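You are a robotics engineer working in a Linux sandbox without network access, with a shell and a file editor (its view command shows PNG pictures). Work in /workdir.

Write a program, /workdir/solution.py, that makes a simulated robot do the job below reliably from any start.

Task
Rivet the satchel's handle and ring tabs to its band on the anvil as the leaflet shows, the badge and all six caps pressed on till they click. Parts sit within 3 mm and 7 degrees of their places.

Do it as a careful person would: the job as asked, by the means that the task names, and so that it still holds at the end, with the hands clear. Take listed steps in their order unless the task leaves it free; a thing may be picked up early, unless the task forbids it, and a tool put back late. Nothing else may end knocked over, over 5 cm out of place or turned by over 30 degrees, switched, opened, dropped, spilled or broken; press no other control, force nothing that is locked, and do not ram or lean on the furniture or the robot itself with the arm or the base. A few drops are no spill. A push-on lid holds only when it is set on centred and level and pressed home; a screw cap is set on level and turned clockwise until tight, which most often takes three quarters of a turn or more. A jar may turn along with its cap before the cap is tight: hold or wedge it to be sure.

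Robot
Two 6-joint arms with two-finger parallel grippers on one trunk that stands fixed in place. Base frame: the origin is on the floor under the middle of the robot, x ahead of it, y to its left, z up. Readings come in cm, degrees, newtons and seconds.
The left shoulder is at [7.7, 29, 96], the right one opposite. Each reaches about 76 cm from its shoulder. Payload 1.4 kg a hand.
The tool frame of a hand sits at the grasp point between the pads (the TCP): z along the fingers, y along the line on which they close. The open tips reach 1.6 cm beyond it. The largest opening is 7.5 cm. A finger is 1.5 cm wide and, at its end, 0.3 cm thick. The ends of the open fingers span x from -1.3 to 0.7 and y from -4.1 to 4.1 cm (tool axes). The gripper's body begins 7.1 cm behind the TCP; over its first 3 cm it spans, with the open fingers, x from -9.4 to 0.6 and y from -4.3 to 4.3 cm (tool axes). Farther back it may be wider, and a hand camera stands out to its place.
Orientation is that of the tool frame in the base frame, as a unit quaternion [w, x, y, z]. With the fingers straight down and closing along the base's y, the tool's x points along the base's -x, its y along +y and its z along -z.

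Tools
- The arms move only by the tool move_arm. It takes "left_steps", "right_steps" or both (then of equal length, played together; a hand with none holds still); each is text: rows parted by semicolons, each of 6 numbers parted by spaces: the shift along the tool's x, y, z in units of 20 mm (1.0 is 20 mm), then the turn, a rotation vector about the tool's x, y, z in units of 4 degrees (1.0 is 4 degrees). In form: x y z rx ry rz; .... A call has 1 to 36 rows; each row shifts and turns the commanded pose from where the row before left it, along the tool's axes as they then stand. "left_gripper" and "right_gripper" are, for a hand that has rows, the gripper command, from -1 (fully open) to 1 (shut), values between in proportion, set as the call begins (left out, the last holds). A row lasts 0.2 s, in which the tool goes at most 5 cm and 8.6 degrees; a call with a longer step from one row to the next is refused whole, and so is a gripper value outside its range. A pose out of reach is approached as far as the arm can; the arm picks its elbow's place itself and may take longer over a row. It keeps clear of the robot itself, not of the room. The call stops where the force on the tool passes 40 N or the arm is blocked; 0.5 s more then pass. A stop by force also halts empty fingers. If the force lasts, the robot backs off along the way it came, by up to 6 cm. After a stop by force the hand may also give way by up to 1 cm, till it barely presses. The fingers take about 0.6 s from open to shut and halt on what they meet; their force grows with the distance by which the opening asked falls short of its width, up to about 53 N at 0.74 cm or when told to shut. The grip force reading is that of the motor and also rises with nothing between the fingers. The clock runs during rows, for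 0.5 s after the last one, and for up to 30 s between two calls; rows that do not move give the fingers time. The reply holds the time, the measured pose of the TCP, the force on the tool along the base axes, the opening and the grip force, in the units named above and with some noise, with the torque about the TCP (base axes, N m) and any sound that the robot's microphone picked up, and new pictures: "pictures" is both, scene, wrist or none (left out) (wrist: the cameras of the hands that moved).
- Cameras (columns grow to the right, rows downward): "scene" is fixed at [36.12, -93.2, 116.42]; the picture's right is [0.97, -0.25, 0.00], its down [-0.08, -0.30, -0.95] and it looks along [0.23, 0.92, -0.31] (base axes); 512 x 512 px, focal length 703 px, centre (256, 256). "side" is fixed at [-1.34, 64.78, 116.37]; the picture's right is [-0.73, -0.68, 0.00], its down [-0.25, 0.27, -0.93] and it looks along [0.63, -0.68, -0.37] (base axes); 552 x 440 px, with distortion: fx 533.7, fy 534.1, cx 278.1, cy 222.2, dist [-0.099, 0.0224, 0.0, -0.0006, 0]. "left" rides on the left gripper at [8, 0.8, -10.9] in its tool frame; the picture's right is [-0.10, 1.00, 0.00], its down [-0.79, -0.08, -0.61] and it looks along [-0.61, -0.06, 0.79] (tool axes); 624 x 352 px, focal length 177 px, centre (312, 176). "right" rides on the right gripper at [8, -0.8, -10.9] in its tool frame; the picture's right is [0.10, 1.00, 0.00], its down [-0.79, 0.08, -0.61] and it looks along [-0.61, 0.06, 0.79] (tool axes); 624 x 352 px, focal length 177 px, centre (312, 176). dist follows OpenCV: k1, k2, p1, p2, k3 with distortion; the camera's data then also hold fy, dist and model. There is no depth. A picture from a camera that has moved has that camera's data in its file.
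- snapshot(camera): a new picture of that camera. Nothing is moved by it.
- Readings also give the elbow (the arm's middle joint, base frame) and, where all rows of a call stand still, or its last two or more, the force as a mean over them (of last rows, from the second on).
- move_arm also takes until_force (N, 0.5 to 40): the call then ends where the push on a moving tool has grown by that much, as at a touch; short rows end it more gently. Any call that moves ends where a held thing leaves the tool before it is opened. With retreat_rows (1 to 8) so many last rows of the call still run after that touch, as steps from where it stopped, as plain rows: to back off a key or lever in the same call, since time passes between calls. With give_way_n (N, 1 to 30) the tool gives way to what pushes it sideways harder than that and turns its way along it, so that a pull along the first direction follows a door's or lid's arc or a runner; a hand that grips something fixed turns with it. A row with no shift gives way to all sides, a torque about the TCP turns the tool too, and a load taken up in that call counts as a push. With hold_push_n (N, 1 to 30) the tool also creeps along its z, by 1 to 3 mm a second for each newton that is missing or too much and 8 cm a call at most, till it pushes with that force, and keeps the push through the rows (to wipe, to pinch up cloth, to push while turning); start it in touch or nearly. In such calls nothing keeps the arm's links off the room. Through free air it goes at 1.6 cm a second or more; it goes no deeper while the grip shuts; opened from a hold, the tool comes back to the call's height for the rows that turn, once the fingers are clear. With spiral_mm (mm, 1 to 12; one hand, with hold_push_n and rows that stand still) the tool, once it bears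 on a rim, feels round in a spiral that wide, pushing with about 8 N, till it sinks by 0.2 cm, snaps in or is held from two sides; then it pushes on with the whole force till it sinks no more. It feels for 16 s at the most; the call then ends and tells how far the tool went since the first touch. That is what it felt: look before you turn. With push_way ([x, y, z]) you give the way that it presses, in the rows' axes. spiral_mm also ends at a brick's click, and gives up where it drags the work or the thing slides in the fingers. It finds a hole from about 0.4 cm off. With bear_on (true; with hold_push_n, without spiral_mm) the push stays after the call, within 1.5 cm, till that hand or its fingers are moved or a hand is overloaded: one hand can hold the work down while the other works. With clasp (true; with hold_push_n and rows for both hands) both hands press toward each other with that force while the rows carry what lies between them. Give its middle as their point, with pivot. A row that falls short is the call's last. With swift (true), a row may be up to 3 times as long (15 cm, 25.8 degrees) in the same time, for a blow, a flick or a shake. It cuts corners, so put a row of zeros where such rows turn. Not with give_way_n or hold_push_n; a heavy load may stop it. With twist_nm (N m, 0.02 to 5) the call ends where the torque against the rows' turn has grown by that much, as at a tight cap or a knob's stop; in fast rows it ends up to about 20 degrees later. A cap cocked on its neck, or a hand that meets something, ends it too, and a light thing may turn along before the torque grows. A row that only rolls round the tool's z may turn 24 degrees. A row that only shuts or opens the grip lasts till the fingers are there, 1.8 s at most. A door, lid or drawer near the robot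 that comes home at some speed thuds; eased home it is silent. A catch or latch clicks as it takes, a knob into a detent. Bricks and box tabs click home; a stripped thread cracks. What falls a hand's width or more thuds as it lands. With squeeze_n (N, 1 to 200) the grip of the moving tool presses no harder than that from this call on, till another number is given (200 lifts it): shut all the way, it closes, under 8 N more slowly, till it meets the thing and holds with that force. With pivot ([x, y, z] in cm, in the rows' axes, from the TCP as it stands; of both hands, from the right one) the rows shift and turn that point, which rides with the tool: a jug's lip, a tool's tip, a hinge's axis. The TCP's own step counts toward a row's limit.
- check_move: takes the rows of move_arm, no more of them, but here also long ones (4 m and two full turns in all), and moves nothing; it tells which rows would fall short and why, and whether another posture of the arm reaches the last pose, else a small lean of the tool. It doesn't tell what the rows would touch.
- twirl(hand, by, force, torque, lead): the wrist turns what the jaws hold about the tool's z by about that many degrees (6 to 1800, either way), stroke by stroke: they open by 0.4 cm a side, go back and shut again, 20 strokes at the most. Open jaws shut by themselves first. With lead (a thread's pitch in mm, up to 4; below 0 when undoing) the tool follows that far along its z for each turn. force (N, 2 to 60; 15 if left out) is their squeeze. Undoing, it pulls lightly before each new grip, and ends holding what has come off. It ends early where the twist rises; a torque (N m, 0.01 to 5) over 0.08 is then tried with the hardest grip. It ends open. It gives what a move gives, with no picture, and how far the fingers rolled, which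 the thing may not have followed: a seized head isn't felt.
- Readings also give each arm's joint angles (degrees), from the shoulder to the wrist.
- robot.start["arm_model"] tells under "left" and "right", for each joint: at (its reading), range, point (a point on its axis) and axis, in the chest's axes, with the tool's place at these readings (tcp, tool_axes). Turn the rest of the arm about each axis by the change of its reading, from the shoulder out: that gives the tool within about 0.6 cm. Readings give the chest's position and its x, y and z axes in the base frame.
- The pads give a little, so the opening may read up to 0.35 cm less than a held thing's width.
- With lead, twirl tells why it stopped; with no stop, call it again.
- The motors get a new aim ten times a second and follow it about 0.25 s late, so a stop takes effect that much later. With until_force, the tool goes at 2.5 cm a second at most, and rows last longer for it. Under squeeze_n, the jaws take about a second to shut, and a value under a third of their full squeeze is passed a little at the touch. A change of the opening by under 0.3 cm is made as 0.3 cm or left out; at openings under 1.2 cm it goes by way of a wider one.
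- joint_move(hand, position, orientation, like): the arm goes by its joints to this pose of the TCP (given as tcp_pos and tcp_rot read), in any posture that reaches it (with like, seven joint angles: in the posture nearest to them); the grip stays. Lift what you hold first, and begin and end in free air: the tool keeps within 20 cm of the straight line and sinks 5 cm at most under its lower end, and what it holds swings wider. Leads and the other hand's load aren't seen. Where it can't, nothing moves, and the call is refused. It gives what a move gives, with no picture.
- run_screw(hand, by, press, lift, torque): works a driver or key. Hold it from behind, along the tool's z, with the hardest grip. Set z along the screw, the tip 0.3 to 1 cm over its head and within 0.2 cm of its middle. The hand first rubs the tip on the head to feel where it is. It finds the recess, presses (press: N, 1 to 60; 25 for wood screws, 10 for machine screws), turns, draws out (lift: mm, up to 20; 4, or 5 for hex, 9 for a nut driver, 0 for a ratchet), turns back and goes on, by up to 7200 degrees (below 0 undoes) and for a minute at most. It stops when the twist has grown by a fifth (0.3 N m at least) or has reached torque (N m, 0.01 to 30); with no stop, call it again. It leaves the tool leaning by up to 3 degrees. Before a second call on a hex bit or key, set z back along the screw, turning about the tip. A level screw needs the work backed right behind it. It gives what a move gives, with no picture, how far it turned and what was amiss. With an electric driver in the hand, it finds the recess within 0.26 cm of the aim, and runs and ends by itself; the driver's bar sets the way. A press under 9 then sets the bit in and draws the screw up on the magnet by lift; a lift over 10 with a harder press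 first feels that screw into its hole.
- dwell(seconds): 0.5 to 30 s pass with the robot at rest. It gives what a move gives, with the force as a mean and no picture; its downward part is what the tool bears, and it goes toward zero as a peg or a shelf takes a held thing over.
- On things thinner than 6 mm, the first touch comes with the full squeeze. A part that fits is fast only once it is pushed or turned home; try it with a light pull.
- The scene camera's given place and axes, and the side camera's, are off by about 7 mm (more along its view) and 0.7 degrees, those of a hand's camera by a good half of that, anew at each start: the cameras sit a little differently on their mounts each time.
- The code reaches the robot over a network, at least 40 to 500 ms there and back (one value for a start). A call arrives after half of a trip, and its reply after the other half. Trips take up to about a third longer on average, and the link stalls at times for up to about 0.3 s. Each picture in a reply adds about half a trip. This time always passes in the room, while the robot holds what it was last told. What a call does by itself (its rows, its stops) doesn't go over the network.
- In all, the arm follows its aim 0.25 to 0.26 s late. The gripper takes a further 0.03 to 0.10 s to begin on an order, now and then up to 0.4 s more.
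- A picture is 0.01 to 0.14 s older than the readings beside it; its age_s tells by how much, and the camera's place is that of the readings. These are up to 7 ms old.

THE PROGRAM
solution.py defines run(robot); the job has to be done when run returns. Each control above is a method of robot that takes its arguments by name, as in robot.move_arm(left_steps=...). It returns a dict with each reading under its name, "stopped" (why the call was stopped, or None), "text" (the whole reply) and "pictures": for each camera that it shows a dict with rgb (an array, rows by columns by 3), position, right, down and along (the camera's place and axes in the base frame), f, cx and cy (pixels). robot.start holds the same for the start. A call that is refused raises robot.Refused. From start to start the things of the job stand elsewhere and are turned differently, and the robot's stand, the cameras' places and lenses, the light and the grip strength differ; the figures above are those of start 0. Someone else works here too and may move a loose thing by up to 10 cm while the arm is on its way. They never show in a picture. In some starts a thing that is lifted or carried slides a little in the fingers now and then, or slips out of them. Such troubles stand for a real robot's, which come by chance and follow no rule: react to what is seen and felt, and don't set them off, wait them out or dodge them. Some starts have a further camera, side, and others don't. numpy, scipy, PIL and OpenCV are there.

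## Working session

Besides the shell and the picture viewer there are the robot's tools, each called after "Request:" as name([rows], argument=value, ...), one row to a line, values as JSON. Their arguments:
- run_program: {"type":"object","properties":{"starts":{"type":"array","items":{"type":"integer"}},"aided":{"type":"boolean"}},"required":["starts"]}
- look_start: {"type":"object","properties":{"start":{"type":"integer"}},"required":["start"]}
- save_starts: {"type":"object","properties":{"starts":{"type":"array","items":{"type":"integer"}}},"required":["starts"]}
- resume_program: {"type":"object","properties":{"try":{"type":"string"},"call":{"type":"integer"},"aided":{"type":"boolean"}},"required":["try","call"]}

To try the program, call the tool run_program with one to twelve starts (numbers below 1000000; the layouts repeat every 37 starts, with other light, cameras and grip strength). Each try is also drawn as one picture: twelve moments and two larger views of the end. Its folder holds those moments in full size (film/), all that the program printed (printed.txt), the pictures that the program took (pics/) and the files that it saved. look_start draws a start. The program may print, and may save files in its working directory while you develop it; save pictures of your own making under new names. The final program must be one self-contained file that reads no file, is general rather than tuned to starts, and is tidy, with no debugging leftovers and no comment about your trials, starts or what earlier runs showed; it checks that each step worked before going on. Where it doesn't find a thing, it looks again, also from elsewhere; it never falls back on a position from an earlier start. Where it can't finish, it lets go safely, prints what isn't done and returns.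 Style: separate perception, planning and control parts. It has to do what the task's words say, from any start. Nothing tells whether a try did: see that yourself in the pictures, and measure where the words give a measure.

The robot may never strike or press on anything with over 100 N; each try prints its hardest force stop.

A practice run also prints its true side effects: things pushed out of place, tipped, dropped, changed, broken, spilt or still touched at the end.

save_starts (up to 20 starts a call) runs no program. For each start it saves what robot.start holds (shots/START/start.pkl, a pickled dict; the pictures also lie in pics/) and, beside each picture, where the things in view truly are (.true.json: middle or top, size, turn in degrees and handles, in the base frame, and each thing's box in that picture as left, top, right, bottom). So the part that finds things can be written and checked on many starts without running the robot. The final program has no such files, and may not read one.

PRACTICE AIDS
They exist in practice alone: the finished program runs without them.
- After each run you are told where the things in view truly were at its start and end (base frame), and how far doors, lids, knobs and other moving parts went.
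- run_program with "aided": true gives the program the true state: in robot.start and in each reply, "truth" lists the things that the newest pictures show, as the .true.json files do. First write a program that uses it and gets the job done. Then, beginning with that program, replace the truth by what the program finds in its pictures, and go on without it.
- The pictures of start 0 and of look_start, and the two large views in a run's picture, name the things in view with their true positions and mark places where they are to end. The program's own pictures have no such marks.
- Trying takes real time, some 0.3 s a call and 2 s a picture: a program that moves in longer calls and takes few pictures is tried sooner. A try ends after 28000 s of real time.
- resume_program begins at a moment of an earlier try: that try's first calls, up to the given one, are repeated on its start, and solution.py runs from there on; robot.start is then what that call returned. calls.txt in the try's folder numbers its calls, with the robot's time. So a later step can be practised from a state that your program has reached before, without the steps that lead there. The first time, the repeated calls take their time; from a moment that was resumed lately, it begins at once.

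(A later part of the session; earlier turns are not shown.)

```bash
cd /workdir && cat src/60_job.py
```

```text
# =============================================================================================
# The job
# =============================================================================================

POST_TIP = POST_LENGTH - DIMPLE_DEPTH  # above the anvil's top

# How far a part sinks unforced when it has found its place, and how much of that proves it.
SINKINGS = {POST: (DIMPLE_DEPTH, 0.11), BADGE: (0.16, 0.07), CAP: (0.4, 0.25)}


class Unreachable(Trouble):
    """No hand gets at a part."""


class Hopeless(Exception):
    """The job cannot be finished."""


class Job:
    """Fills the slots in the leaflet's order, and checks each step before the next."""

    PATIENCE, TIME_LIMIT = 14, 8000  # tries and recoveries for one step; seconds for them all

    def __init__(self, robot):
        self.hands = Hands(robot)
        self.snaps = 0  # how many had been heard when the last step was done
        self.steps = leaflet_steps()
        self.slots = [slot for step in self.steps for slot in step]
        self.scene = self.planner = None

    # ---- Knowing where the parts are

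    def survey(self):
        views = self.hands.tour()
        self.scene = self.hands.scene = read_scene(views)
        self.planner = self.hands.planner = Planner(self.scene, [arm.eye for arm in self.hands.arms.values()])
        for place in self.planner.sweep_places():
            views += self.hands.look_round(self.planner.lookout(place), 2)
        self.scene.hints = []
        self.take_stock(views)
        recalibrate(self.scene, views)
        dump(dict(sc=self.scene, V=views), 'survey.pkl'); stock(self)  #D
        self.search(self.scene.anvil.place)

    def take_stock(self, views):
        """Looks in the views for all the missing parts, and closely at the doubtful ones."""
        plan = Plan(views, self.scene.bench, [self.scene.anvil, *self.scene.placed])
        find_missing_parts(self.scene, plan)
        for _ in range(3):
            find_missing_rivets(self.scene, plan)
            if not self.scene.doubtful():
                break
            for body in self.scene.doubtful():
                self.examine(body)

    def search(self, place):
        """Looks for the missing parts, first round a place and then farther off, until all are found."""
        scene = self.scene
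        places = [place, *sorted(self.planner.sweep_places(), key=lambda other: norm(other - place))]
        views, visited = [], []
        while places and len(visited) < 12 and not scene.complete():
            hints = [hint for hint in scene.hints if all(norm((hint - spot)[:2]) > 4 for spot in visited)]
            visited.append(hints[0] if hints else places.pop(0))
            views += self.hands.look_round(self.planner.lookout(visited[-1]), 3)
            if views:
                self.take_stock(views)
        if not scene.complete():
            self.take_stock(views + self.hands.tour())
        for body in sorted(scene.ghosts, key=scene.ghosts.get, reverse=True):
            if scene.ghosts[body] > 0.4 and scene.missing(body.shape):
                scene.loose.append(body)
        scene.hints, scene.ghosts = [], {}
        stock(self)  #D

    def examine(self, body):
        """Looks closely at a loose post or cap, to be sure what it is and how it lies; tells whether it is there."""
        blockers, supports = self.scene.standing(body), self.scene.supports()
        views = self.hands.look_round(body.middle, 3, [body])
        score, found = reidentify(body, views, blockers, supports) if views else (min(body.certainty, 1), body)
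        if score > 0.4 and found.shape is CAP and 35 < tilt_of(found.pose) < 140 and all(
                bore_shows(view, found) < 0.4 for view in views):
            views += self.hands.look_round(found.middle, 1, [body], found.pose[:3, 2])
            score, found = reidentify(found, views, blockers, supports)
        print('EXAMINED', describe((min(body.certainty, 9), body)), '->', describe((score, found)), len(views), TR(self.hands.arm, found), 'call', self.hands.arm.robot.n)  #D
        self.scene.forget(body)
        score *= not doubles(found, blockers)
        if score > 0.7:
            self.scene.loose.append(found)
        else:
            self.scene.ghosts.update({body: 0, found: score})
        return score > 0.7

    # ---- Moving the parts

    def relay(self, body, transfers):
        """Moves a part to another place on the table."""
        transfer = self.hands.first_possible(transfers)
        if transfer is None:
            raise Unreachable("no hand gets at a %s" % body.shape.name)
        print('RELAY', plan_text(body, transfer), 'tilt %.0f -> %.0f' % (tilt_of(body.pose), tilt_of(transfer.goal)))  #D
        self.hands.pick(body, transfer)
        self.release_slot(body)
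        self.deposit()

    def deposit(self):
        """Sets the held part down at its goal on the table, and sees how it has come to rest."""
        body = self.hands.held
        self.hands.carry()
        self.hands.set_down()
        if body.shape in ROUND and not self.examine(body):
            self.search(body.place)

    def put_away(self):
        """Lays the held part aside."""
        hands, transfer = self.hands, self.hands.transfer
        hands.check_grip()
        self.release_slot(hands.held)
        options = self.planner.returns(hands.held, transfer.start, [transfer.grasp])
        transfer.goal = transfer.start
        hands.transfer = hands.first_possible(option for option in options if option.eye is transfer.eye) or transfer
        self.deposit()

    def release_slot(self, body):
        """Counts a part as loose."""
        self.scene.forget(body)
        self.scene.loose.append(body)
        body.sunk = -np.inf
        for slot in self.slots:
            if slot.part is body:
                slot.part, slot.done = None, False

    def shift(self, body, attempt=0):
        """Stands a fallen part up, or moves an upright one to where it gets to its slots more easily."""
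        goals = [goal for slot in self.slots if slot.shape is body.shape and not slot.done for goal in slot.goals(self.scene)]
        fallen = tilt_of(body.pose) > 35
        self.relay(body, self.planner.rightings(body, 5 + 8 * attempt) if fallen else self.planner.stopovers(body, goals))

    def free(self, body, attempt):
        """Shifts a part or, if no hand gets at it, the nearest other one that may be in the way."""
        gaps = {other: norm(apply(other.pose, other.shape.edges) - body.place).min()
                for other in self.scene.loose if other.shape in (*ROUND, *TALL) and other is not body}
        for each in [body, *sorted((other for other in gaps if gaps[other] < 7), key=gaps.get)]:
            with contextlib.suppress(Unreachable):
                return self.shift(each, attempt)
        raise Trouble("no hand gets at a %s" % body.shape.name)

    def make_way(self):
        """Moves the tabs and caps that would be hard to get at later, as far as that can be done now."""
        finished = [Body(slot.shape, slot.goals(self.scene)[0]) for slot in self.slots if slot.shape in (BAND, *TALL)]
        passed = []
        for _ in range(24):
            body = next((body for body in self.scene.loose if body.shape in (TAB, CAP) and body not in passed), None)
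            if body is None:
                return
            passed.append(body)
            if self.planner.needs_moving(body, finished):
                with contextlib.suppress(Unreachable):
                    self.shift(body)

    def take_for(self, slot):
        """Takes up the part that suits the slot best, after moving it about if need be."""
        goals = slot.goals(self.scene)
        for attempt in range(7):
            parts = [slot.part] if slot.part else [body for body in self.scene.loose if body.shape is slot.shape]
            upright = [body for body in parts if tilt_of(body.pose) <= 35]
            if not parts:
                self.search(self.scene.anvil.place)
                if all(body.shape is not slot.shape for body in self.scene.loose):
                    break
            elif not upright:
                self.free(parts[0], attempt)
            else:
                costs = self.planner.prospects([body.pose for body in upright], goals, grasps_of(slot.shape))
                upright = [upright[k] for k in np.argsort(costs)[:3]]
                options = heapq.merge(*(self.planner.deliveries(body, goals) for body in upright), key=lambda t: t.cost)
                transfer = self.hands.first_possible(options)
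                cost = transfer.cost - transfer.crowding if transfer else np.inf
                if cost > (30 if slot.shape is BADGE else 9):
                    stopover = next(self.planner.stopovers(upright[0], goals), None)
                    if transfer is None or attempt < 2 and stopover and stopover.cost + 4 < cost:
                        self.free(upright[0], attempt)
                        continue
                body = next(body for body in upright if body.pose is transfer.start)
                print('PLAN', str(slot)[4:25], plan_text(body, transfer))  #D
                self.hands.pick(body, transfer)
                return self.release_slot(body)
        raise Trouble("no %s can be taken up" % slot.shape.name)

    def fit(self, slot):
        """Puts the held part in its slot and lets it go."""
        hands, body, anvil = self.hands, self.hands.held, self.scene.anvil.pose

        def above(height):
            return lambda: shifted(slot.home(self.scene, hands.transfer.goal), height * Z)

        hands.carry(-2.5 * anvil[:3, 1] * (slot.shape in (STRIP, BAND)))
        if slot.shape in SINKINGS:
            depth, enough = SINKINGS[slot.shape]
            hands.insert(above(depth), slot.ends, depth, enough)
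            if slot.shape is CAP:
                hands.press_held()
        else:
            hands.thread(above(POST_TIP - slot.height), slot.ends)
            hands.arm.reach(hands.carrying(above({STRIP: 0.6, BAND: 0.4}.get(slot.shape, 0.1))()))
        hands.let_go()
        self.scene.loose.remove(body)
        self.scene.placed.append(body)
        slot.part, body.sunk = body, POST_HEAD if body.shape is POST else -np.inf

    # ---- Checking

    def look_at(self, slots):
        """Near views of the parts of neighbouring slots, or of both ends of a long one."""
        middle = np.mean([slot.along for slot in slots])
        places = [(middle, 3)] if slots[0].shape.radius < 5 else [(-9.6, 2), (9.6, 2)]
        views = [view for along, count in places for view in self.hands.look_round(
            self.scene.on_anvil(along, slots[0].height + 0.5)[:3, 3], count, [slot.part for slot in slots])]
        if not views:
            raise Trouble("%s cannot be looked at" % slots[0])
        return views

    def inspect(self, slots, views):
        """Returns those of the slots whose parts do not sit well."""
        homes = [slot.home(self.scene, slot.part.pose) for slot in slots]
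        for slot, home in zip(slots, homes):
            slot.part.pose = home
        askew, lost = [], []
        for slot, home in zip(slots, homes):
            there = measure(slot.part, home, views, self.scene.bodies())
            print(' RESULT', str(slot)[4:25], 'q %.2f' % slot.part.match, twist_between(home, slot.part.pose), TR(self.hands.arm, slot.part), 'call', self.hands.arm.robot.n)  #D
            if not there:
                lost.append(slot.part)
            elif sits_well(slot.part, home, slot.ends):
                measure_level(slot.part, home, views, self.scene.bodies())
            else:
                askew.append(slot)
        if lost:
            raise Astray(lost, homes[0][:3, 3])
        return askew

    def posts_stand(self, slot, views):
        """Whether all the posts show through the holes of this slot's part."""
        posts = [anchor.part for anchor in slot.anchors]
        for post in posts:
            measure_level(post, post.pose, views, self.scene.bodies())
        print(' POSTS', [gleams(post, views) for post in posts])  #D
        return all(gleams(post, views) for post in posts)

    def band_stays(self):
        """Whether the band, with all that is on it, is still on the anvil."""
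        slot = next(slot for slot in self.slots if slot.shape is BAND)
        view = Watch(self.scene).add(self.hands.arm.view())
        return not belies(view, slot.part, self.scene.bodies(), 40) or measure(
            Body(BAND, slot.part.pose), slot.part.pose, self.look_at([slot]), self.scene.bodies(slot.part))

    # ---- The steps

    def fill_slots(self, slots):
        for slot in slots:
            self.take_for(slot)
            self.fit(slot)

    def check(self, slots):
        """Tells whether the parts of a step are right; mends those that are not."""
        first = slots[0]
        if first.proud and self.hands.snaps > self.snaps:
            return True
        views = self.look_at(slots)
        askew = self.inspect(slots, views)
        if first.shape is STRIP and (askew or not self.posts_stand(first, views)):
            self.relay(first.part, self.planner.returns(first.part, first.part.pose, grasps_of(STRIP)))
            raise Trouble("the strip does not go over the posts")
        self.fill_slots(askew)
        return not askew and (not first.proud or self.hands.press_home(first.part))

    def try_step(self, slots):
        if slots is self.steps[0] or slots[0].shape in (STRIP, HANDLE):
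            self.make_way()
        self.fill_slots([slot for slot in slots if slot.part is None])
        if self.check(slots):
            if slots[0].proud and not self.band_stays():
                for slot in self.slots:
                    slot.done = False
                raise Hopeless("the band has come off the anvil")
            self.snaps = self.hands.snaps
            for slot in slots:
                slot.done = True
                if slot.proud:
                    slot.part.pose = shifted(slot.home(self.scene, slot.part.pose), -slot.proud * Z)
            print('STEP DONE', slots[0], 'call', self.hands.arm.robot.n, 'real %.0f' % (_time.time() - T0))  #D

    def straighten(self, slot):
        """Turns a riveted ring tab back into line if it has been pushed round; tells whether it is in line."""
        tab, home = slot.part, slot.home(self.scene, slot.part.pose)
        for attempt in range(5):
            with contextlib.suppress(Trouble):
                self.hands.arm.lift(3)
                turn = measure_swivel(tab, home, self.look_at([slot]), self.scene.bodies())
                print(' SWIVEL', str(slot)[4:25], 'q %.2f' % tab.match, twist_between(home, tab.pose), TR(self.hands.arm, tab), 'call', self.hands.arm.robot.n)  #D
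                if turn < YAW_LEEWAY + 0.5 * attempt:
                    return True
                for transfer in filter(None, [attempt < 4 and self.hands.first_possible(self.planner.deliveries(tab, [home]))]):
                    print('PLAN swivel', plan_text(tab, transfer))  #D
                    self.hands.swivel(tab, transfer)
        return False

    def recover(self, trouble):
        """Frees the hand, finds what has gone astray, and has bare posts checked again."""
        print('TROUBLE', trouble, 'call', self.hands.arm.robot.n)  #D
        self.planner.mishaps.append(self.hands.arm.fingers)
        self.hands.arm.lift(3)
        if isinstance(trouble, Astray):
            for body in trouble.bodies:
                self.release_slot(body)
                self.scene.forget(body)
        if self.hands.held:
            self.put_away()
        if not any(slot.shape is STRIP and slot.part for slot in self.slots):
            for slot in self.slots:
                slot.done = False
        if isinstance(trouble, Astray):
            self.search(trouble.place)

    def work(self):
        self.survey()
        trouble, setbacks = None, collections.Counter()
        while not all(slot.done for slot in self.slots):
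            step = next(step for step in self.steps if not all(slot.done for slot in step))
            try:
                if trouble:
                    self.recover(trouble)
                else:
                    self.try_step(step)
                trouble = None
            except Trouble as new:
                trouble = new
            setbacks[step[0]] += not step[0].done
            if not step[0].done and (setbacks[step[0]] > self.PATIENCE or self.hands.arm.reply["time_s"] > self.TIME_LIMIT):
                raise Hopeless(trouble or "%s does not stay in its place" % step[0])
        for slot in self.slots:
            if slot.shape is TAB:
                DEV_TURN(self, slot)  #D
                slot.done = self.straighten(slot)

    def leave(self):
        """Lets go of what is held and takes the hands away."""
        for _ in range(3):
            with contextlib.suppress(Trouble):
                self.hands.arm.lift(3)
                if self.hands.held:
                    self.put_away()
                return self.hands.park()


def run(robot):
    robot = Recorder(robot)  #D
    job = Job(robot)
    try:
        job.work()
    except (Trouble, Hopeless) as trouble:
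        print("Stopped: %s." % trouble)
    except Exception: print(_tb.format_exc())  #D
    dump(dict(job=job), 'end.pkl')  #D
    job.leave()
    for slot in job.slots:
        if not slot.done:
            print("Not done: %s." % slot)
```

```bash
cd /workdir && cat src/50_hands.py
```

```text
class Astray(Trouble):
    """Parts are not where, or not what, they were thought to be."""

    def __init__(self, bodies, place):
        super().__init__("a %s is not where it should be" % bodies[0].shape.name)
        self.bodies, self.place = bodies, place


class Hands:
    """Takes parts up and sets them down, with the pictures guiding the arms."""

    SQUEEZE, FIRM_SQUEEZE, TOUCH = 30, 50, 3.6  # the forces of grips and of a dab, in N
    PRESSES = (20, 25, 29, 33, 36, 39)

    def __init__(self, robot):
        self.arms = {hand: Arm(robot, hand) for hand in ("right", "left")}
        self.arm = self.arms["left"]
        self.scene = self.planner = self.watch = None
        self.held = self.transfer = self.width = None
        self.first_hold = self.hold = None  # the held part's pose in the tool frame: at first, and since it last slid

    @property
    def snaps(self):
        return sum(arm.snaps for arm in self.arms.values())

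    def headroom(self):
        """The height above which the way is free, and the corners of the hand and its load."""
        floor = TABLE + 10 if self.scene is None else self.scene.top() + 2
        load = [apply(self.held.pose, self.held.shape.corners)] if self.held else []
        return floor, np.vstack([gripper(LOOKING).corners, *load])

    def go(self, target, **options):
        self.arm.travel(target, *self.headroom(), **options)

    def park(self):
        self.go(station(self.arm.eye, *PARKED))

    def use(self, eye):
        """Makes this eye's arm the working one, and takes the other out of its way."""
        if self.arm.eye is not eye:
            self.park()
        self.arm = self.arms[eye.hand]
        return self.arm

    def can_go(self, eye, *targets):
        return self.use(eye).can_travel(targets, *self.headroom())

    def first_possible(self, transfers):
        """The first of the transfers that the robot would let its arm make, or None."""
        refused = []
        for transfer in itertools.takewhile(lambda _: len(refused) < 40, itertools.islice(transfers, 400)):
            targets = np.array([transfer.start, transfer.goal]) @ transfer.grasp.fingers
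            if all(eye is not transfer.eye or abs(targets - other)[:, :3, :3].max() > 0.2
                   or abs(targets - other).max() > 3 for eye, other in refused):
                if self.can_go(transfer.eye, *targets):
                    return transfer
                refused.append((transfer.eye, targets))
        return None

    def tour(self):
        """Views of the whole table from well above it."""
        views = []
        for arm in self.arms.values():
            self.use(arm.eye)
            for stop in TOUR:
                self.go(station(arm.eye, *stop), rest=4, opening=7.5, look=True)
                views.append(arm.view())
        return views

    def see(self, trust=1.0):
        view = self.watch.add(self.arm.view())
        self.arm.drift = self.arm.drift + trust * (view.slack - self.arm.drift)
        keep(view, self)  #D
        return view

    def visit(self, target, unsure=(), **options):
        """Goes to the target and has a first look from there."""
        self.go(target, look=True, **options)
        self.watch = Watch(self.scene, unsure)
        return self.see()

    def look_round(self, place, count, unsure=(), along=0 * Z):
        """Up to so many near views of a place, from different sides, or else along a direction."""
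        views, self.watch = [], Watch(self.scene, unsure)
        for _ in range(count):
            options = heapq.merge(*(self.planner.view_poses(arm.eye, place, views, along, 3 * (arm is not self.arm))
                                    for arm in self.arms.values()), key=lambda option: option[0])
            for _, eye, target in itertools.islice(options, 30):
                if self.can_go(eye, target):
                    self.go(target, opening=LOOKING, look=True)
                    views.append(self.see())
                    break
        return views

    def approach(self, body, transfer):
        """Brings the open fingers round a part."""
        arm, grasp = self.use(transfer.eye), transfer.grasp
        body.pose = transfer.start

        def above(height):
            return shifted(body.pose @ grasp.fingers, height * Z)

        def gap():
            return clearance(gripper(round(grasp.opening, 1)), above(0), self.scene.standing(body))

        planned_gap = gap()
        views = [self.visit(above(3), [body], opening=grasp.opening)]
        refind(body, views, self.scene.bodies())
        if body.shape in ROUND: print('  gold %.2f' % gold_match(body, views), TR(arm, body))  #D
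        print(' seen', twist_between(transfer.start, body.pose), body.fits, TR(arm, body))  #D
        if belies(views[0], body, self.scene.bodies(), 7 if body.shape.radius < 5 else -1):
            raise Astray([body], transfer.start[:3, 3])
        arm.reach(above(2), 1)
        arm.reach(above(1.2), 0.6, look=True)
        views.append(self.see())
        refine(body, views, self.scene.bodies(), (2, 1.5))
        if gap() < min(0.05, planned_gap - 0.08):
            raise Trouble("there is no room for the fingers at the %s" % body.shape.name)
        arm.reach(above(0.5), 0.5)
        arm.reach(above(0), 0.4)
        miss = arm.settle(above(0), 0.12)
        print(' at grasp err', twist_between(above(0), arm.fingers), arm.force)  #D
        if miss > 0.5:
            raise Astray([body], body.place)

    def pick(self, body, transfer):
        self.approach(body, transfer)
        self.shut_on(body, transfer.grasp)
        self.transfer = transfer
        self.arm.lift(2.5)
        self.check_grip()

    def swivel(self, body, transfer):
        """Turns a part that is fast at its origin until it is turned as the transfer's goal is."""
        self.approach(body, transfer)
        arm, start = self.arm, body.pose
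        turn = twist_between(start, transfer.goal)[5]
        arm.grip(0, self.SQUEEZE)
        print('  swivel', turn, arm.opening)  #D
        fingers = inverse(start) @ arm.fingers
        for share in (0.5, 1):
            arm.reach(start @ pose(turn=share * turn * Z) @ fingers, rest=3)
            print('  turned', twist_between(start @ fingers, arm.fingers), arm.force, TR(arm, body))  #D
        arm.grip(transfer.grasp.opening)

    def shut_on(self, body, grasp):
        """Shuts the fingers on a part and finds how it sits between them."""
        arm = self.arm
        squeeze = self.FIRM_SQUEEZE if body.shape is HANDLE else self.SQUEEZE
        arm.grip(0, squeeze, look=True)
        if body.shape is POST and arm.opening > grasp.width + 0.3:  # on the head instead of the shaft
            print(' shut on head', arm.opening)  #D
            arm.grip(grasp.opening)
            arm.lift(0.7)
            arm.grip(0, squeeze, look=True)
        print(' shut w %.2f of %.2f' % (arm.opening, grasp.width), said(arm))  #D
        view, stood = self.see(), body.pose
        held = inverse(view.fingers) @ stood
        body.pose, body.holder = shifted(held, -apply(held, grasp.point_in_part)[1] * Y), arm.eye
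        track_shutting(body, view, self.scene.bodies())
        print('  in hand', twist_between(held, body.pose), 'w', self.arm.opening, terr(self.arm, body, view))  #D
        if not 0.75 * grasp.width - 0.1 < arm.opening < grasp.width + 0.3 or belies(view, body, self.scene.bodies(), 40):
            body.pose, body.holder = stood, None
            arm.grip(grasp.opening)
            raise Astray([body], body.place)
        if body in self.scene.loose:
            body.berth = stood
        self.held, self.first_hold, self.hold, self.width = body, body.pose, body.pose, arm.opening

    def check_grip(self):
        """Makes sure that the part is still between the fingers."""
        if self.arm.opening < 0.5 * self.width:
            body, self.held = self.held, None
            print('LOST', body.shape.name, self.arm.opening, self.arm.fingers[:3, 3], said(self.arm), TR(self.arm, body))  #D
            raise Astray([body], self.arm.fingers[:3, 3])

    def check_hold(self, view):
        """Finds how the part sits between the fingers now."""
        self.check_grip()
        body = self.held
        body.pose = self.hold
        track(body, view, self.scene.bodies(), self.first_hold)
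        print('  in hand', body.fits, twist_between(self.hold, body.pose), 'w', self.arm.opening, terr(self.arm, body, view))  #D
        if norm(apply(body.pose, body.shape.outermost) - apply(self.hold, body.shape.outermost)).max() > 0.15:
            self.hold = body.pose

    def carrying(self, goal):
        """The pose of the fingers that brings the held part to the goal."""
        body, transfer = self.held, self.transfer
        fingers = goal @ inverse(body.pose)
        if body.shape in ROUND:
            spin = turn_of(transfer.goal @ transfer.grasp.fingers @ inverse(fingers)) @ goal[:3, 2]
            fingers = goal @ pose(turn=spin * Z) @ inverse(body.pose)
        return fingers

    def carry(self, aside=0 * Z):
        """Brings the held part to well above its goal."""
        self.check_hold(self.visit(self.carrying(shifted(self.transfer.goal, 3 * Z + aside))))

    def come_down(self, goal, height):
        """Brings the held part down to this height over goal() in short steps, learning the arm's lag."""
        for step, extra in enumerate((1.0, 0.6, 0.3, 0.0)):
            self.arm.reach(self.carrying(shifted(goal(), (height + extra) * Z)), max(1 / (step + 1), 0.4), look=step == 2)
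            if step == 2:
                self.check_hold(self.see())

    def dab(self, goal, gain, sink=0.0):
        """Sets the held part down lightly at the goal, or as much lower as it may sink, and learns
        this share of the miss; tells whether the part came to rest there. A post or cap hides its
        place, so only the other parts are looked at."""
        arm, target, look = self.arm, self.carrying(goal), self.held.shape not in ROUND
        bearing = apply(goal, self.transfer.grasp.point_in_part * (self.held.shape.radius > 5))
        smooth = arm.touch(shifted(target, -sink * Z), bearing, self.TOUCH - 4.5 * sink, 0.3 + sink, look=look)
        self.check_grip()
        miss = twist_between(target, arm.fingers)
        arm.allow_for(gain * miss * smooth)
        if not smooth:
            print('   KICK', said(arm))  #D
            arm.lift(2.5)
            return False
        if look:
            self.watch = Watch(self.scene)
            self.check_hold(self.see(0.5))
        print('   dab', miss[:3], 'seen', twist_between(goal, (VV[-1] if look else arm).fingers @ self.held.pose), 'h %.2f' % self.height(), arm.force.round(1), *said(arm))  #D
        return norm(miss[:2]) < 0.6

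    def seen_pose(self):
        """The pose of the held part in the latest picture."""
        return outer_frame(self.watch.views[-1], self.held)

    def height(self):
        """How high the held part is by the joints' readings alone, which tell small changes best."""
        return apply(self.arm.eye.fingers(self.arm.joints), self.hold[:3, 3])[2]

    def count_level(self, level):
        """Counts the held part as slid along the line of sight until it is at this height; a picture
        tells least how far off it is."""
        fingers, body = self.arm.fingers, self.held
        rise = level - apply(fingers, body.place)[2]
        ray = unit(apply(fingers, body.place) - (fingers @ inverse(self.arm.eye.grip))[:3, 3])
        shift = ray * np.clip(rise, -0.6, 0.6) * ray[2] / (ray[2] ** 2 + 0.17)
        self.hold = body.pose = shifted(body.pose, (*shift[:2], rise) @ fingers[:3, :3])
        print('   levelled', shift, terr(self.arm, self.held, VV[-1]))  #D

    def offsets(self, goal, points):
        """How far these points of the held part are from their places at the goal."""
        return apply(self.arm.fingers @ self.held.pose, points) - apply(goal, points)

    def feel_round(self, entry, ends, sink, has_entered, tried):
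        """Dabs round entry() some times, and notes where; tells whether the held part has entered."""
        for attempt in range(8):
            if not self.dab(shifted(entry(), likeliest(tried)), max(0.25, 0.6 / (1 + 0.5 * attempt)), sink):
                break
            if has_entered():
                print('  DABS', self.held.shape.name, self.arm.hand, self.offsets(entry(), ends)[0], len(tried) + 1)  #D
                return True
            tried.append(max(self.offsets(entry(), ends), key=norm))
            print('    tried', tried[-1])  #D
        return False

    def thread(self, entry, ends):
        """Feels for the posts' tips at entry() until these ends of the held part are well over them."""
        def has_entered():
            print('    ends', self.offsets(entry(), ends).ravel())  #D
            if ends.any() and norm(twist_between(self.first_hold, self.hold)[3:]) > 12:
                raise Trouble("the %s has turned between the fingers" % self.held.shape.name)
            return self.offsets(entry(), ends)[:, 2].max() < -0.25

        tried = []
        for _ in range(4):
            self.come_down(entry, 0.4)
            if self.feel_round(entry, ends, 0.45, has_entered, tried):
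                return
        raise Trouble("the %s does not go over its posts" % self.held.shape.name)

    def insert(self, entry, ends, depth, enough):
        """Feels for entry(), a hole of this depth, until the held part sinks by enough. If the hole
        is shallow, a dab beside it tells first how high the part stands when it has missed."""
        def has_entered():
            misses.append(self.height())
            aside = norm((self.seen_pose() - entry())[:2, 3]) if self.held.shape is BADGE else 0
            return enough < np.median(misses[:-1]) - misses[-1] < 2 * depth and aside < 0.13

        place, shallow = entry()[:3, 3], depth < 0.3
        outward = unit((place - self.arm.kinematics.base) * [1, 1, 0])
        beside = 0.45 * shallow * outward * (1 if outward @ (self.scene.anvil.place - place) > 0.5 else -1)
        # A post comes down a little beyond where it is seen, the more so the more the hand is tilted.
        beyond = (0.06 * outward + 0.17 * self.arm.fingers[:3, 2] * [1, 1, 0]) * (self.held.shape is POST)
        tried = []
        for _ in range(4):
            self.come_down(lambda: shifted(entry(), beside), 0.4)
            if shallow:
                if not self.dab(shifted(entry(), beside), 0.6):
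                    continue
                self.count_level(place[2])
            misses = [self.height() + place[2] - apply(self.arm.fingers, self.held.place)[2]]
            if self.feel_round(lambda: shifted(entry(), -beyond), ends, depth + 0.05, has_entered, tried):
                return
        raise Trouble("the %s does not go into its place" % self.held.shape.name)

    def press_held(self):
        """Presses the held part on where it stands, harder each time, until it snaps."""
        arm = self.arm
        target = arm.fingers
        for force in self.PRESSES:
            snapped = arm.press(target, apply(target, self.held.place), force)
            moved = twist_between(target, arm.fingers)
            if snapped or arm.reply["stopped"] or norm(moved[:3]) > 0.5:
                break
        print('  SNAPHELD', self.held.shape.name, snapped, force, 'tilt %.0f' % angle_between(target[:3, 2], -Z), 'r %.0f' % norm((target[:3, 3] - arm.kinematics.base)[:2]), 'w', arm.opening, moved)  #D
        if not snapped and arm.opening > 0.5 * self.width:
            raise Trouble("the %s does not snap on" % self.held.shape.name)

    def let_go(self):
        arm, body = self.arm, self.held
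        body.pose, body.holder, self.held = arm.fingers @ body.pose, None, None
        arm.reach(shifted(arm.fingers, 0.1 * Z), opening=self.width + 0.9, rest=3)
        arm.lift(3)

    def set_down(self):
        """Lets the held part go at its goal, where that needs no fitting."""
        body, goal = self.held, self.transfer.goal
        self.come_down(lambda: goal, 0.1)
        self.arm.settle(self.carrying(shifted(goal, 0.05 * Z)), 0.4, 0.06, 4)
        self.let_go()
        body.pose = levelled(body.pose, goal)

    def press_home(self, body):
        """Presses on a part with the fingertips, harder each time; tells whether it has snapped."""
        push = self.first_possible(self.planner.transfers(body.pose, [body.pose], pushes_on(body.shape),
                                                          self.scene.standing(body)))
        if push is None:
            raise Trouble("no hand gets at the %s" % body.shape.name)
        arm = self.arm
        print('PUSH', plan_text(body, push), 'r %.0f' % norm((body.place - arm.kinematics.base)[:2]))  #D

        def above(height):
            return shifted(push.goal @ push.grasp.fingers, body.place - push.goal[:3, 3] + height * Z)

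        self.visit(above(2.5), opening=0.35, squeeze_n=200)
        for step, height in enumerate((1.6, 1.1, 0.7)):
            arm.reach(above(height), 1 / (step + 1), look=step == 1)
            if step == 1:
                self.see()
        top = body.place + body.shape.corners[:, 2].max() * Z
        for _ in range(6):
            arm.touch(above(0), top, self.TOUCH)
            error = twist_between(above(0), arm.fingers)
            print('   on top', error[:3], arm.force, arm.opening)  #D
            if norm(error[:2]) < 0.15:
                break
            arm.allow_for(0.5 * error)
        if norm(error[:3]) > 0.45 or arm.opening > 0.8:
            raise Trouble("the fingertips do not get onto the %s" % body.shape.name)
        target = shifted(above(0), error[:3])
        for force in self.PRESSES:
            snapped = arm.press(target, top, force)
            if snapped or arm.reply["stopped"] or norm(twist_between(target, arm.fingers)[:3]) > 0.35:
                break
        print('  SNAP', body.shape.name, snapped, force)  #D
        arm.lift(2.5)
        return snapped
```

```bash
cd /workdir && cat src/30_plan.py
```

```text
# =============================================================================================
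# Planning
# =============================================================================================

TIP_CORNERS = np.array([-0.52, 0.7])  # the x of the two corners of a finger's tip
ALL_ROUND = range(0, 360, 15)
PRESSING_TILT = 12  # puts the wrist above the fingertips, so that it does not kick aside when a part gives

# The places from which the right hand surveys the table, each with its yaw, tilt and lean; the
# left hand takes their mirror images.
TOUR = [((30, -20, 96), 20, 0, 0), ((40, -10, 92), 10, 0, 0), ((48, -13, 89), 20, 14, 0), ((42, -10, 87), 70, 5, 0),
        ((43, -28, 88), 75, 5, 0), ((36, -18, 90), 30, 0, 24), ((36, -16, 89), 20, 0, -24), ((38, -17, 88), -45, 0, 0),
        ((26, -12, 88), 0, -8, 0), ((28, -30, 88), -10, 0, 0)]
PARKED = ((24, -42, 98), -20, 0, 0)


def station(eye, place, yaw, tilt, lean):
    """A pose that is given for the right hand, for this eye's hand."""
    side = eye.kinematics.sign
    return pointing(np.multiply(place, (1, side, 1)), yaw * side, tilt, lean * side)


class Slot:
    """The place of one part: along the anvil, above its top, and the slots on whose parts it is
    centred. The badge and the caps stand proud of their places until they are pressed."""

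    def __init__(self, shape, along, height, yaws, anchors=()):
        self.shape, self.along, self.yaws, self.anchors = shape, along, yaws, anchors
        self.proud = {BADGE: 0.14, CAP: 0.15}.get(shape, 0)
        self.height = height + self.proud
        self.ends = np.outer((-1, 1), X) * {STRIP: 12.1, BAND: 12.1, HANDLE: 9.6, BADGE: 1.1}.get(shape, 0)
        self.part, self.done = None, False

    def __str__(self):
        return "the %s at %.1f cm from the anvil's middle" % (self.shape.name, self.along)

    def goals(self, scene):
        return [scene.on_anvil(self.along, self.height, yaw) for yaw in self.yaws]

    def home(self, scene, near):
        """The goal that is turned most like a given pose, centred on the anchors as they stand."""
        goal = max(self.goals(scene), key=lambda goal: goal[:3, 0] @ near[:3, 0])
        if not self.anchors:
            return goal
        offsets = np.array([slot.part.place - scene.on_anvil(slot.along)[:3, 3] for slot in self.anchors])
        levers = np.array([slot.along - self.along for slot in self.anchors])
        turn = np.degrees(levers @ offsets @ scene.anvil.pose[:3, 1] / max(levers @ levers, 1))
        return nudged(goal, np.r_[offsets.mean(0)[:2], 0, 0, 0, turn])


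def leaflet_steps():
    """The slots in the order of the leaflet; those of one list are checked together."""
    posts = [Slot(POST, along, -DIMPLE_DEPTH, ALL_ROUND) for along in POST_PLACES]
    on_band = STRIP_THICKNESS + BAND_THICKNESS
    band = Slot(BAND, 0, STRIP_THICKNESS, (0, 180), posts)
    singles = [Slot(STRIP, 0, 0, (0, 180), posts), band, Slot(BADGE, 0, on_band, (0, 180), [band]),
               Slot(TAB, POST_PLACES[5], on_band, [0], posts[5:]), Slot(TAB, POST_PLACES[0], on_band, [180], posts[:1]),
               Slot(HANDLE, 0, on_band, (0, 180), posts[1:5]),
               *(Slot(CAP, post.along, on_band + FOOT_THICKNESS, ALL_ROUND, [post]) for post in [posts[5], *posts[:5]])]
    return [posts[:2:-1], posts[:3], *([slot] for slot in singles)]


class Grasp:
    """A pose of the fingers on a part, the width that they hold, and how far they open for it."""

    def __init__(self, fingers, width, opening, cost=0.0):
        self.fingers, self.width, self.opening, self.cost = fingers, width, opening, cost
        self.point_in_part = apply(fingers, FINGER_END * Z)


def pinch(point, yaw, tilt, pad_x, pad_height=0.0, lean=0.0):
    """The pose of fingers that have this point of their pads at the given point."""
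    return pointing(point, yaw, tilt, lean) @ pose((-pad_x, 0, pad_height - FINGER_END))


def corner_drop(pad_x, tilt):
    """How far the lowest corner of tilted fingertips is below this point of their ends."""
    return np.max((TIP_CORNERS - pad_x) * np.sin(np.radians(tilt)))


def pinch_down_to(level, along, yaw, tilt, lean=0.0, pad_x=None):
    """The pose of fingers whose lowest corner is on this level, beside the given x."""
    pad_x = np.interp(tilt, (-15, 5, 35, 50), (0.0, 0.35, 0.35, 0.6)) if pad_x is None else pad_x
    return pinch((along, 0, level + corner_drop(pad_x, tilt)), yaw, tilt, pad_x, 0, lean)


def tilt_cost(tilt, best=5):
    return ((tilt - best) / 30) ** 2 + max(tilt - 45, -20 - tilt, 0) / 3


@functools.cache
def grasps_of(shape):
    """The ways to hold a part for putting it in its place."""
    tilts = np.r_[-34, -30:51:5, 53]
    if shape is POST:
        return [Grasp(pinch_down_to(level, 0, yaw, tilt), 0.36, 1.8, cost + tilt_cost(tilt))
                for yaw in ALL_ROUND for tilt in tilts for level, cost in ((0.75, 0), (1.05, 5))]
    if shape is CAP:
        return ([Grasp(pinch_down_to(0.14, 0, yaw, tilt), 1.14, 2.3, tilt_cost(tilt, PRESSING_TILT))
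                 for yaw in ALL_ROUND for tilt in tilts]
                + [Grasp(pinch_down_to(0.1, 0, yaw, tilt, 0, pad_x), 1.14, 1.9, 3 + tilt_cost(tilt))
                   for yaw in ALL_ROUND for tilt, pad_x in ((20, -0.4), (30, -0.15), (40, 0.05), (50, 0.35))])
    if shape in (STRIP, BAND):
        width = np.ptp(shape.corners[:, 1])
        overhanging = [(-0.45 - 0.03 * abs(lean), lean, abs(lean) / 2) for lean in (0, -7, 7, -14, 14)]
        return [Grasp(pinch_down_to(level, along, yaw, tilt, lean), width, width + 1.4,
                      cost + tilt_cost(tilt) + max(tilt - 30, 0) / 5 + (along / 5) ** 2)
                for yaw in (0, 180) for tilt in tilts[4:-1] for along in np.arange(-11, 11.1)
                for level, lean, cost in [*overhanging, (0.0, 0, 25)]]
    if shape is HANDLE:
        return [Grasp(pinch((0, 0, 4.46), yaw, tilt, 0, 0.9, lean), 1.72, 3.6, tilt_cost(tilt) + (lean / 20) ** 2)
                for yaw in (0, 180) for tilt in tilts for lean in np.arange(-60, 61, 7.5)]
    if shape is TAB:
        return ([Grasp(pinch((RING, 0, 1.7), yaw, tilt, 0.1), 0.34, 1.8, tilt_cost(tilt))
                 for yaw in (-90, 90) for tilt in tilts]
                + [Grasp(pinch_down_to(0.45, RING, yaw, tilt), 3.0, 4.4, 1 + tilt_cost(tilt))
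                   for yaw in (0, 180) for tilt in tilts])
    return [Grasp(pinch_down_to(0.27, 0, yaw, tilt, 0, np.interp(tilt, (-15, 15), (-0.37, 0.55))),
                  width, width + 1.4, cost + tilt_cost(tilt))
            for yaws, width, cost in (((0, 180), 1.76, 0), ((-90, 90), 3.92, 15)) for yaw in yaws for tilt in tilts]


def fallen_grasps(body, turns=(-90, 90)):
    """The ways to hold a fallen post or cap by its head; unless other turns are given, across the
    head, for turning it about its y axis."""
    middle = apply(body.pose, (0, 0, POST_HEAD / 2 if body.shape is POST else 0.42))
    rise = middle[2] - max(apply(body.pose, body.shape.corners)[:, 2].min(), TABLE) - 0.12
    grasps = []
    for turn, tilt in itertools.product(turns, range(-33, 52, 6)):
        pad_x = np.interp(tilt, (-27, 45), (0.05, 0.3))
        pad_height = (rise - corner_drop(pad_x, tilt)) / np.cos(np.radians(tilt))
        fingers = pinch(middle, heading(body.pose[:3, 1]) + turn, tilt, pad_x, pad_height)
        grasps.append(Grasp(inverse(body.pose) @ fingers, 1.12, 2.2, (wrap(turn, 90) / 15) ** 2))
    return grasps


@functools.cache
def pushes_on(shape):
    """The ways to set the fingertips on the top of a part."""
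    top = shape.corners[:, 2].max() * Z
    return [Grasp(pinch(top, yaw, tilt, 0.6), 0.3, 0.3, ((tilt - PRESSING_TILT) / 5) ** 2)
            for yaw in ALL_ROUND for tilt in range(6, 49, 3)]


def clearance(shape, placed, obstacles):
    """The least gap between a shape at a pose and the obstacles, up to 1.5 cm."""
    edges = apply(placed, shape.edges)
    gap = 1.5
    for body in obstacles:
        near = edges[norm(edges - apply(body.pose, body.shape.middle)) < body.shape.radius + 1.5]
        if len(near):
            gap = min(gap, body.shape.distance(apply(inverse(body.pose), near)),
                      shape.distance(apply(inverse(placed) @ body.pose, body.shape.edges)))
    return gap


def clearance_above(shape, placed, obstacles):
    """As clearance, also on the way down to that pose."""
    return min(clearance(shape, shifted(placed, rise * Z), obstacles) for rise in (0, 1.3, 3))


def crowding_at(fingers, opening, obstacles):
    """The cost of bringing the fingers down to a pose among obstacles. They may end close above
    what the part lies on, but need room at their sides."""
    hand = gripper(round(opening, 1))
    last = clearance(hand, fingers, obstacles)
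    if last < -0.15:
        return np.inf
    beside = min(clearance(hand, shifted(fingers, rise * Z), obstacles) for rise in (0.5, 1.5, 3))
    cost = 12 * max(1 - beside / 0.65, 0) ** 2 + 3 * max(1 - last / 0.3, 0) ** 2 + 20 * (min(last, beside) < 0.02)
    return cost if beside > -0.15 else np.inf


def likeliest(tried):
    """Where a hole most likely is, from where it seemed to be, after dabs at these offsets have missed it."""
    offsets = prism(list(itertools.product(np.linspace(-0.4, 0.4, 41), repeat=2)), 0)
    odds = (1 + (norm(offsets) / 0.12) ** 2) ** -2
    for offset in tried:
        odds *= 1 - 0.7 * np.exp(-(norm((offsets - offset)[:, :2]) / 0.085) ** 2)
    return offsets[odds.argmax()]


class Transfer:
    """One carry of a part: the hand, its grasp, and the poses at which it takes and leaves the part."""

    def __init__(self, eye, grasp, start, goal, cost, crowding):
        self.eye, self.grasp, self.start, self.goal = eye, grasp, start, goal
        self.cost, self.crowding = cost + crowding, crowding  # in all, and of the obstacles at the goal


class Planner:
    """Chooses hands, grasps, stopovers and viewpoints that suit the arms and keep clear of things."""

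    FRONT, BACK, LEFT = -20, 19, 34  # how far the table is free, in the frame of the bench

    def __init__(self, scene, eyes):
        self.scene, self.eyes = scene, eyes
        self.mishaps = []  # the poses of the fingers at which something has gone wrong

    def bad_luck(self, fingers):
        """The cost of coming back to where something has gone wrong, turned in the same way."""
        twists = [twist_between(mishap, fingers) for mishap in self.mishaps]
        return 4 * sum(norm(twist[:2]) < 2 and abs(twist[2]) < 4 and norm(twist[3:]) < 20 for twist in twists)

    def strain(self, eye, fingers):
        """How awkward each of these poses is for the arm; infinite where it is out of reach."""
        kinematics, corners = eye.kinematics, gripper(2.0).outermost
        heights = fingers[..., 2, :3] @ corners.T + fingers[..., 2, 3:] - TABLE
        free = np.all(heights > np.interp(FINGER_END - corners[:, 2], (0, 6), (-0.15, 0.45)), -1)
        fingers, costs = fingers[free], np.where(free, 0.0, np.inf)
        for rise in (0, 2.5):
            joints = kinematics.joints(shifted(fingers, rise * Z - eye.errors[16:])) - eye.errors[:6]
            room = kinematics.margins(joints) - [5, 5, 7, 4, 4, 4]
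            tight = np.maximum(1 - room / [15, 15, 49, 15, 15, 15], 0) ** 2 @ [1, 1, 3.8, 1, 1, 1]
            folded = np.sum(np.maximum((joints[:, [0, 2]] - [60, 135]) / 12, 0) ** 2, -1)
            gap = kinematics.trunk_gap(shifted(fingers, rise * Z))
            near_trunk = 4 * np.maximum(1 - gap / 4, 0) ** 2
            costs[free] += np.where((room.min(-1) > 0) & (gap > 0.5), tight + folded + near_trunk, np.inf)
        fingers = inverse(self.scene.bench) @ fingers
        x, y, z = np.moveaxis(fingers[:, :3, :3] @ corners.T + fingers[:, :3, 3:], 1, 0)
        costs[free] += 2 * np.maximum(x - self.BACK - 0.3 * z, 0).max(-1) + 0.2 * np.maximum(y - self.LEFT - z, 0).max(-1)
        return costs

    def strains(self, eye, places, holds, place_costs=0):
        """The strain of each hold on a part at each of these poses."""
        batches = np.array_split(np.reshape(places, (-1, 1, 4, 4)), len(places) * len(holds) // 5000 + 1)
        return np.vstack([self.strain(eye, batch @ holds) for batch in batches]) + np.reshape(place_costs, (-1, 1))

    def transfers(self, start, goals, grasps, obstacles, goal_costs=0):
        """Yields the ways to carry a part from start to one of the goals, about the best first."""
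        crowdings = {}

        def crowding(fingers, opening):
            key = opening, fingers.round(2).tobytes()
            if key not in crowdings:
                crowdings[key] = crowding_at(fingers, opening, obstacles) + self.bad_luck(fingers)
            return crowdings[key]

        @functools.cache
        def blindness(eye, grasp):
            cameras = [shifted(start @ grasp.fingers @ inverse(eye.grip), rise * Z)[:3, 3] for rise in (1.2, 3)]
            spot = apply(start, [grasp.point_in_part])
            return sum(3 * any(body.shape.hides(body.pose, camera, spot, 0.3)[0] for body in obstacles
                               if body.shape in (HANDLE, TAB, ANVIL, BADGE, BAND, STRIP)) for camera in cameras)

        options = []
        holds = np.array([grasp.fingers for grasp in grasps])
        for eye in self.eyes:
            costs = self.strain(eye, start @ holds) + [grasp.cost for grasp in grasps]
            usable = np.flatnonzero(np.isfinite(costs))
            costs = costs[usable] + self.strains(eye, goals, holds[usable], goal_costs)
            options += [(costs[k, j], eye, grasps[usable[j]], goals[k]) for k, j in np.argwhere(np.isfinite(costs))]
        options.sort(key=lambda option: option[0])
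        waiting = []
        for cost, eye, grasp, goal in options:
            while waiting and waiting[-1].cost <= cost:
                yield waiting.pop()
            cost += crowding(start @ grasp.fingers, grasp.opening)
            at_goal = crowding(goal @ grasp.fingers, grasp.width + 0.3) if np.isfinite(cost) else np.inf
            if np.isfinite(at_goal):
                waiting.append(Transfer(eye, grasp, start, goal, cost + blindness(eye, grasp), at_goal))
                waiting.sort(key=lambda transfer: -transfer.cost)
        yield from reversed(waiting)

    def prospects(self, starts, goals, grasps, goal_costs=0):
        """The cost of the best transfer from each of the starts, leaving obstacles aside."""
        holds = np.array([grasp.fingers for grasp in grasps])
        return np.min([(self.strains(eye, starts, holds) + [grasp.cost for grasp in grasps]
                        + self.strains(eye, goals, holds, goal_costs).min(0, initial=np.inf)).min(1)
                       for eye in self.eyes], 0)

    def free_spots(self, body, count=6):
        """Places on the bare table in front of the anvil, apart from each other, with the most room round them."""
        spots = apply(self.scene.bench, [(-x, y, 0) for x in range(6, 17, 2) for y in range(-18, 19, 2)])
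        others = np.vstack([apply(other.pose, other.shape.edges) for other in self.scene.standing(body)])
        room = np.array([min(norm((others - spot)[:, :2]).min(), 6) for spot in spots]) - 0.01 * norm(spots - body.place)
        chosen = []
        for _ in range(count):
            chosen.append(spots[room.argmax()])
            room[norm(spots - chosen[-1]) < 7] = -np.inf
        return chosen

    def rests(self, body, tilts=(0,), drops=(0,)):
        """Poses in which a part can be let go, and their costs, which grow from tilt to tilt: on the
        bare table or, for the long flat parts, across the block, where their ends can be taken again."""
        poses, costs = [], []
        blocks = [other for other in self.scene.fixtures if other.shape is BLOCK and body.shape in (STRIP, BAND)]
        others = self.scene.standing(body, *blocks)
        flats = ([block.pose @ pose((0, y, BLOCK_TOP), yaw * Z)
                  for block in blocks for y in (0, -4, 4) for yaw in (0, -15, 15, 180, 165, 195)]
                 or [pose(spot, yaw * Z) for spot in self.free_spots(body) for yaw in ALL_ROUND])
        for flat in flats:
            front = apply(inverse(self.scene.bench) @ flat, body.shape.corners)[:, 0].min()
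            gap = clearance(body.shape, flat, others)
            if gap > 0.15 if blocks else gap > 1.0 and front > self.FRONT:
                for tilt, drop in itertools.product(tilts, drops):
                    turn = pose(turn=tilt * Y)
                    poses.append(flat @ shifted(turn, (drop - apply(turn, body.shape.corners)[:, 2].min()) * Z))
                    costs.append(0.5 * tilts.index(tilt) ** 2 + 3 * drop)
        return poses, costs

    def deliveries(self, body, goals):
        """Yields the ways to carry an upright part straight to one of the goals."""
        return self.transfers(body.pose, goals, grasps_of(body.shape), self.scene.standing(body))

    def stopovers(self, body, goals):
        """Yields the ways to carry a part to a place from which it gets to one of the goals more easily."""
        rests, _ = self.rests(body)
        grasps = grasps_of(body.shape)
        return self.transfers(body.pose, rests, grasps, self.scene.standing(body), self.prospects(rests, goals, grasps))

    def returns(self, body, start, grasps):
        """Yields the ways to put a part back where it came from, or else on the bare table."""
        rests, costs = self.rests(body)
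        return self.transfers(start, [body.berth, *rests], grasps, self.scene.standing(body), [-3, *costs])

    def rightings(self, body, detour_cost):
        """Yields the ways to turn a fallen post or cap onto its base or, if it stands on its top,
        onto its side, and the ways to lay it where that is done more easily."""
        tilt, obstacles = tilt_of(body.pose), self.scene.standing(body)
        rests, costs = self.rests(body, (90, 96, 99, 102) if tilt > 140 else (0, 12, 24, 34), (0.05, 0.25, 0.6))
        spins = [Body(body.shape, body.pose @ pose(turn=spin * Z)) for spin in (range(0, 180, 15) if tilt > 170 else [0])]
        options = [self.transfers(spun.pose, rests, fallen_grasps(spun), obstacles, costs) for spun in spins]
        layings, _ = self.rests(body, [tilt], [0.05])
        grasps = fallen_grasps(body, range(0, 360, 18) if body.shape is CAP else (-90, 90, -70, 70, -110, 110))
        detours = self.prospects(layings, rests, fallen_grasps(body), costs) + detour_cost
        return heapq.merge(*options, self.transfers(body.pose, layings, grasps, obstacles, detours), key=lambda t: t.cost)

    def access(self, body, obstacles):
        """The cost of taking an upright part up and setting it down again among these obstacles."""
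        return next((transfer.cost for transfer in self.transfers(body.pose, [body.pose], grasps_of(body.shape), obstacles)),
                    np.inf)

    def needs_moving(self, body, finished):
        """Whether a tab or cap lies where the bodies of the finished work would cover it or wall it
        in, or has fallen and so needs room all round."""
        spots = abs(apply(inverse(self.scene.anvil.pose) @ body.pose, body.shape.edges))[:, :2]
        if np.all(spots < (15.5, 3.0), 1).any() or tilt_of(body.pose) > 35:
            return True
        fixtures = self.scene.fixtures
        return body.shape is CAP and self.access(body, fixtures + finished) > max(self.access(body, fixtures) + 6, 12)

    def sweep_places(self):
        """Places from whose near views the whole table round the anvil is seen."""
        return [apply(self.scene.bench, (x, y, 0)) for x, y in (
            (-12, 22), (10, 22), (10, 8), (-12, 8), (-12, -8), (10, -8), (10, -24), (-12, -24))]

    def lookout(self, place):
        """The point over a place at which to look so that the hand keeps above whatever may be there."""
        height = 5.5 if self.scene.lacks_tall() else 1.5
        return np.r_[place[:2], max(TABLE + height, level_at(place, self.scene.supports()) + 0.5)]

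    def view_poses(self, eye, place, apart_from, along, extra_cost):
        """Yields poses from which a camera sees a place closely, from other sides than the given
        views, and rather along this direction."""
        stances = list(itertools.product(ALL_ROUND, range(-20, 51, 10), (-6, -2, 1.5, 3.5, 6), (0, 4)))
        poses = np.array([pose(place, yaw * Z) @ pointing((beyond, 0, 4.6 - 0.02 * tilt + rise), 0, tilt)
                          for yaw, tilt, beyond, rise in stances])
        cameras = poses @ inverse(eye.grip)
        sights = place - cameras[:, :3, 3]
        costs = extra_cost + self.strain(eye, poses) + (norm(sights) / 9) ** 2 + 4 * unit(sights)[:, 2] ** 2
        costs += [0.3 * max(-tilt, tilt - 40, 0) + max(-beyond, 0) for _, tilt, beyond, _ in stances]
        costs -= 20 * unit(sights) @ along
        costs[dot(unit(sights), cameras[:, :3, 2]) < 0.82] = np.inf
        for view in apart_from:
            costs += 8 * np.maximum(unit(sights * [1, 1, 0]) @ unit((place - view.camera[:3, 3]) * [1, 1, 0]), 0) ** 2
        obstacles = self.scene.standing()
        for k in np.argsort(costs):
            if np.isfinite(costs[k]) and clearance_above(LOOKING_HAND, poses[k], obstacles) > 1.2:
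                yield costs[k], eye, poses[k]
```

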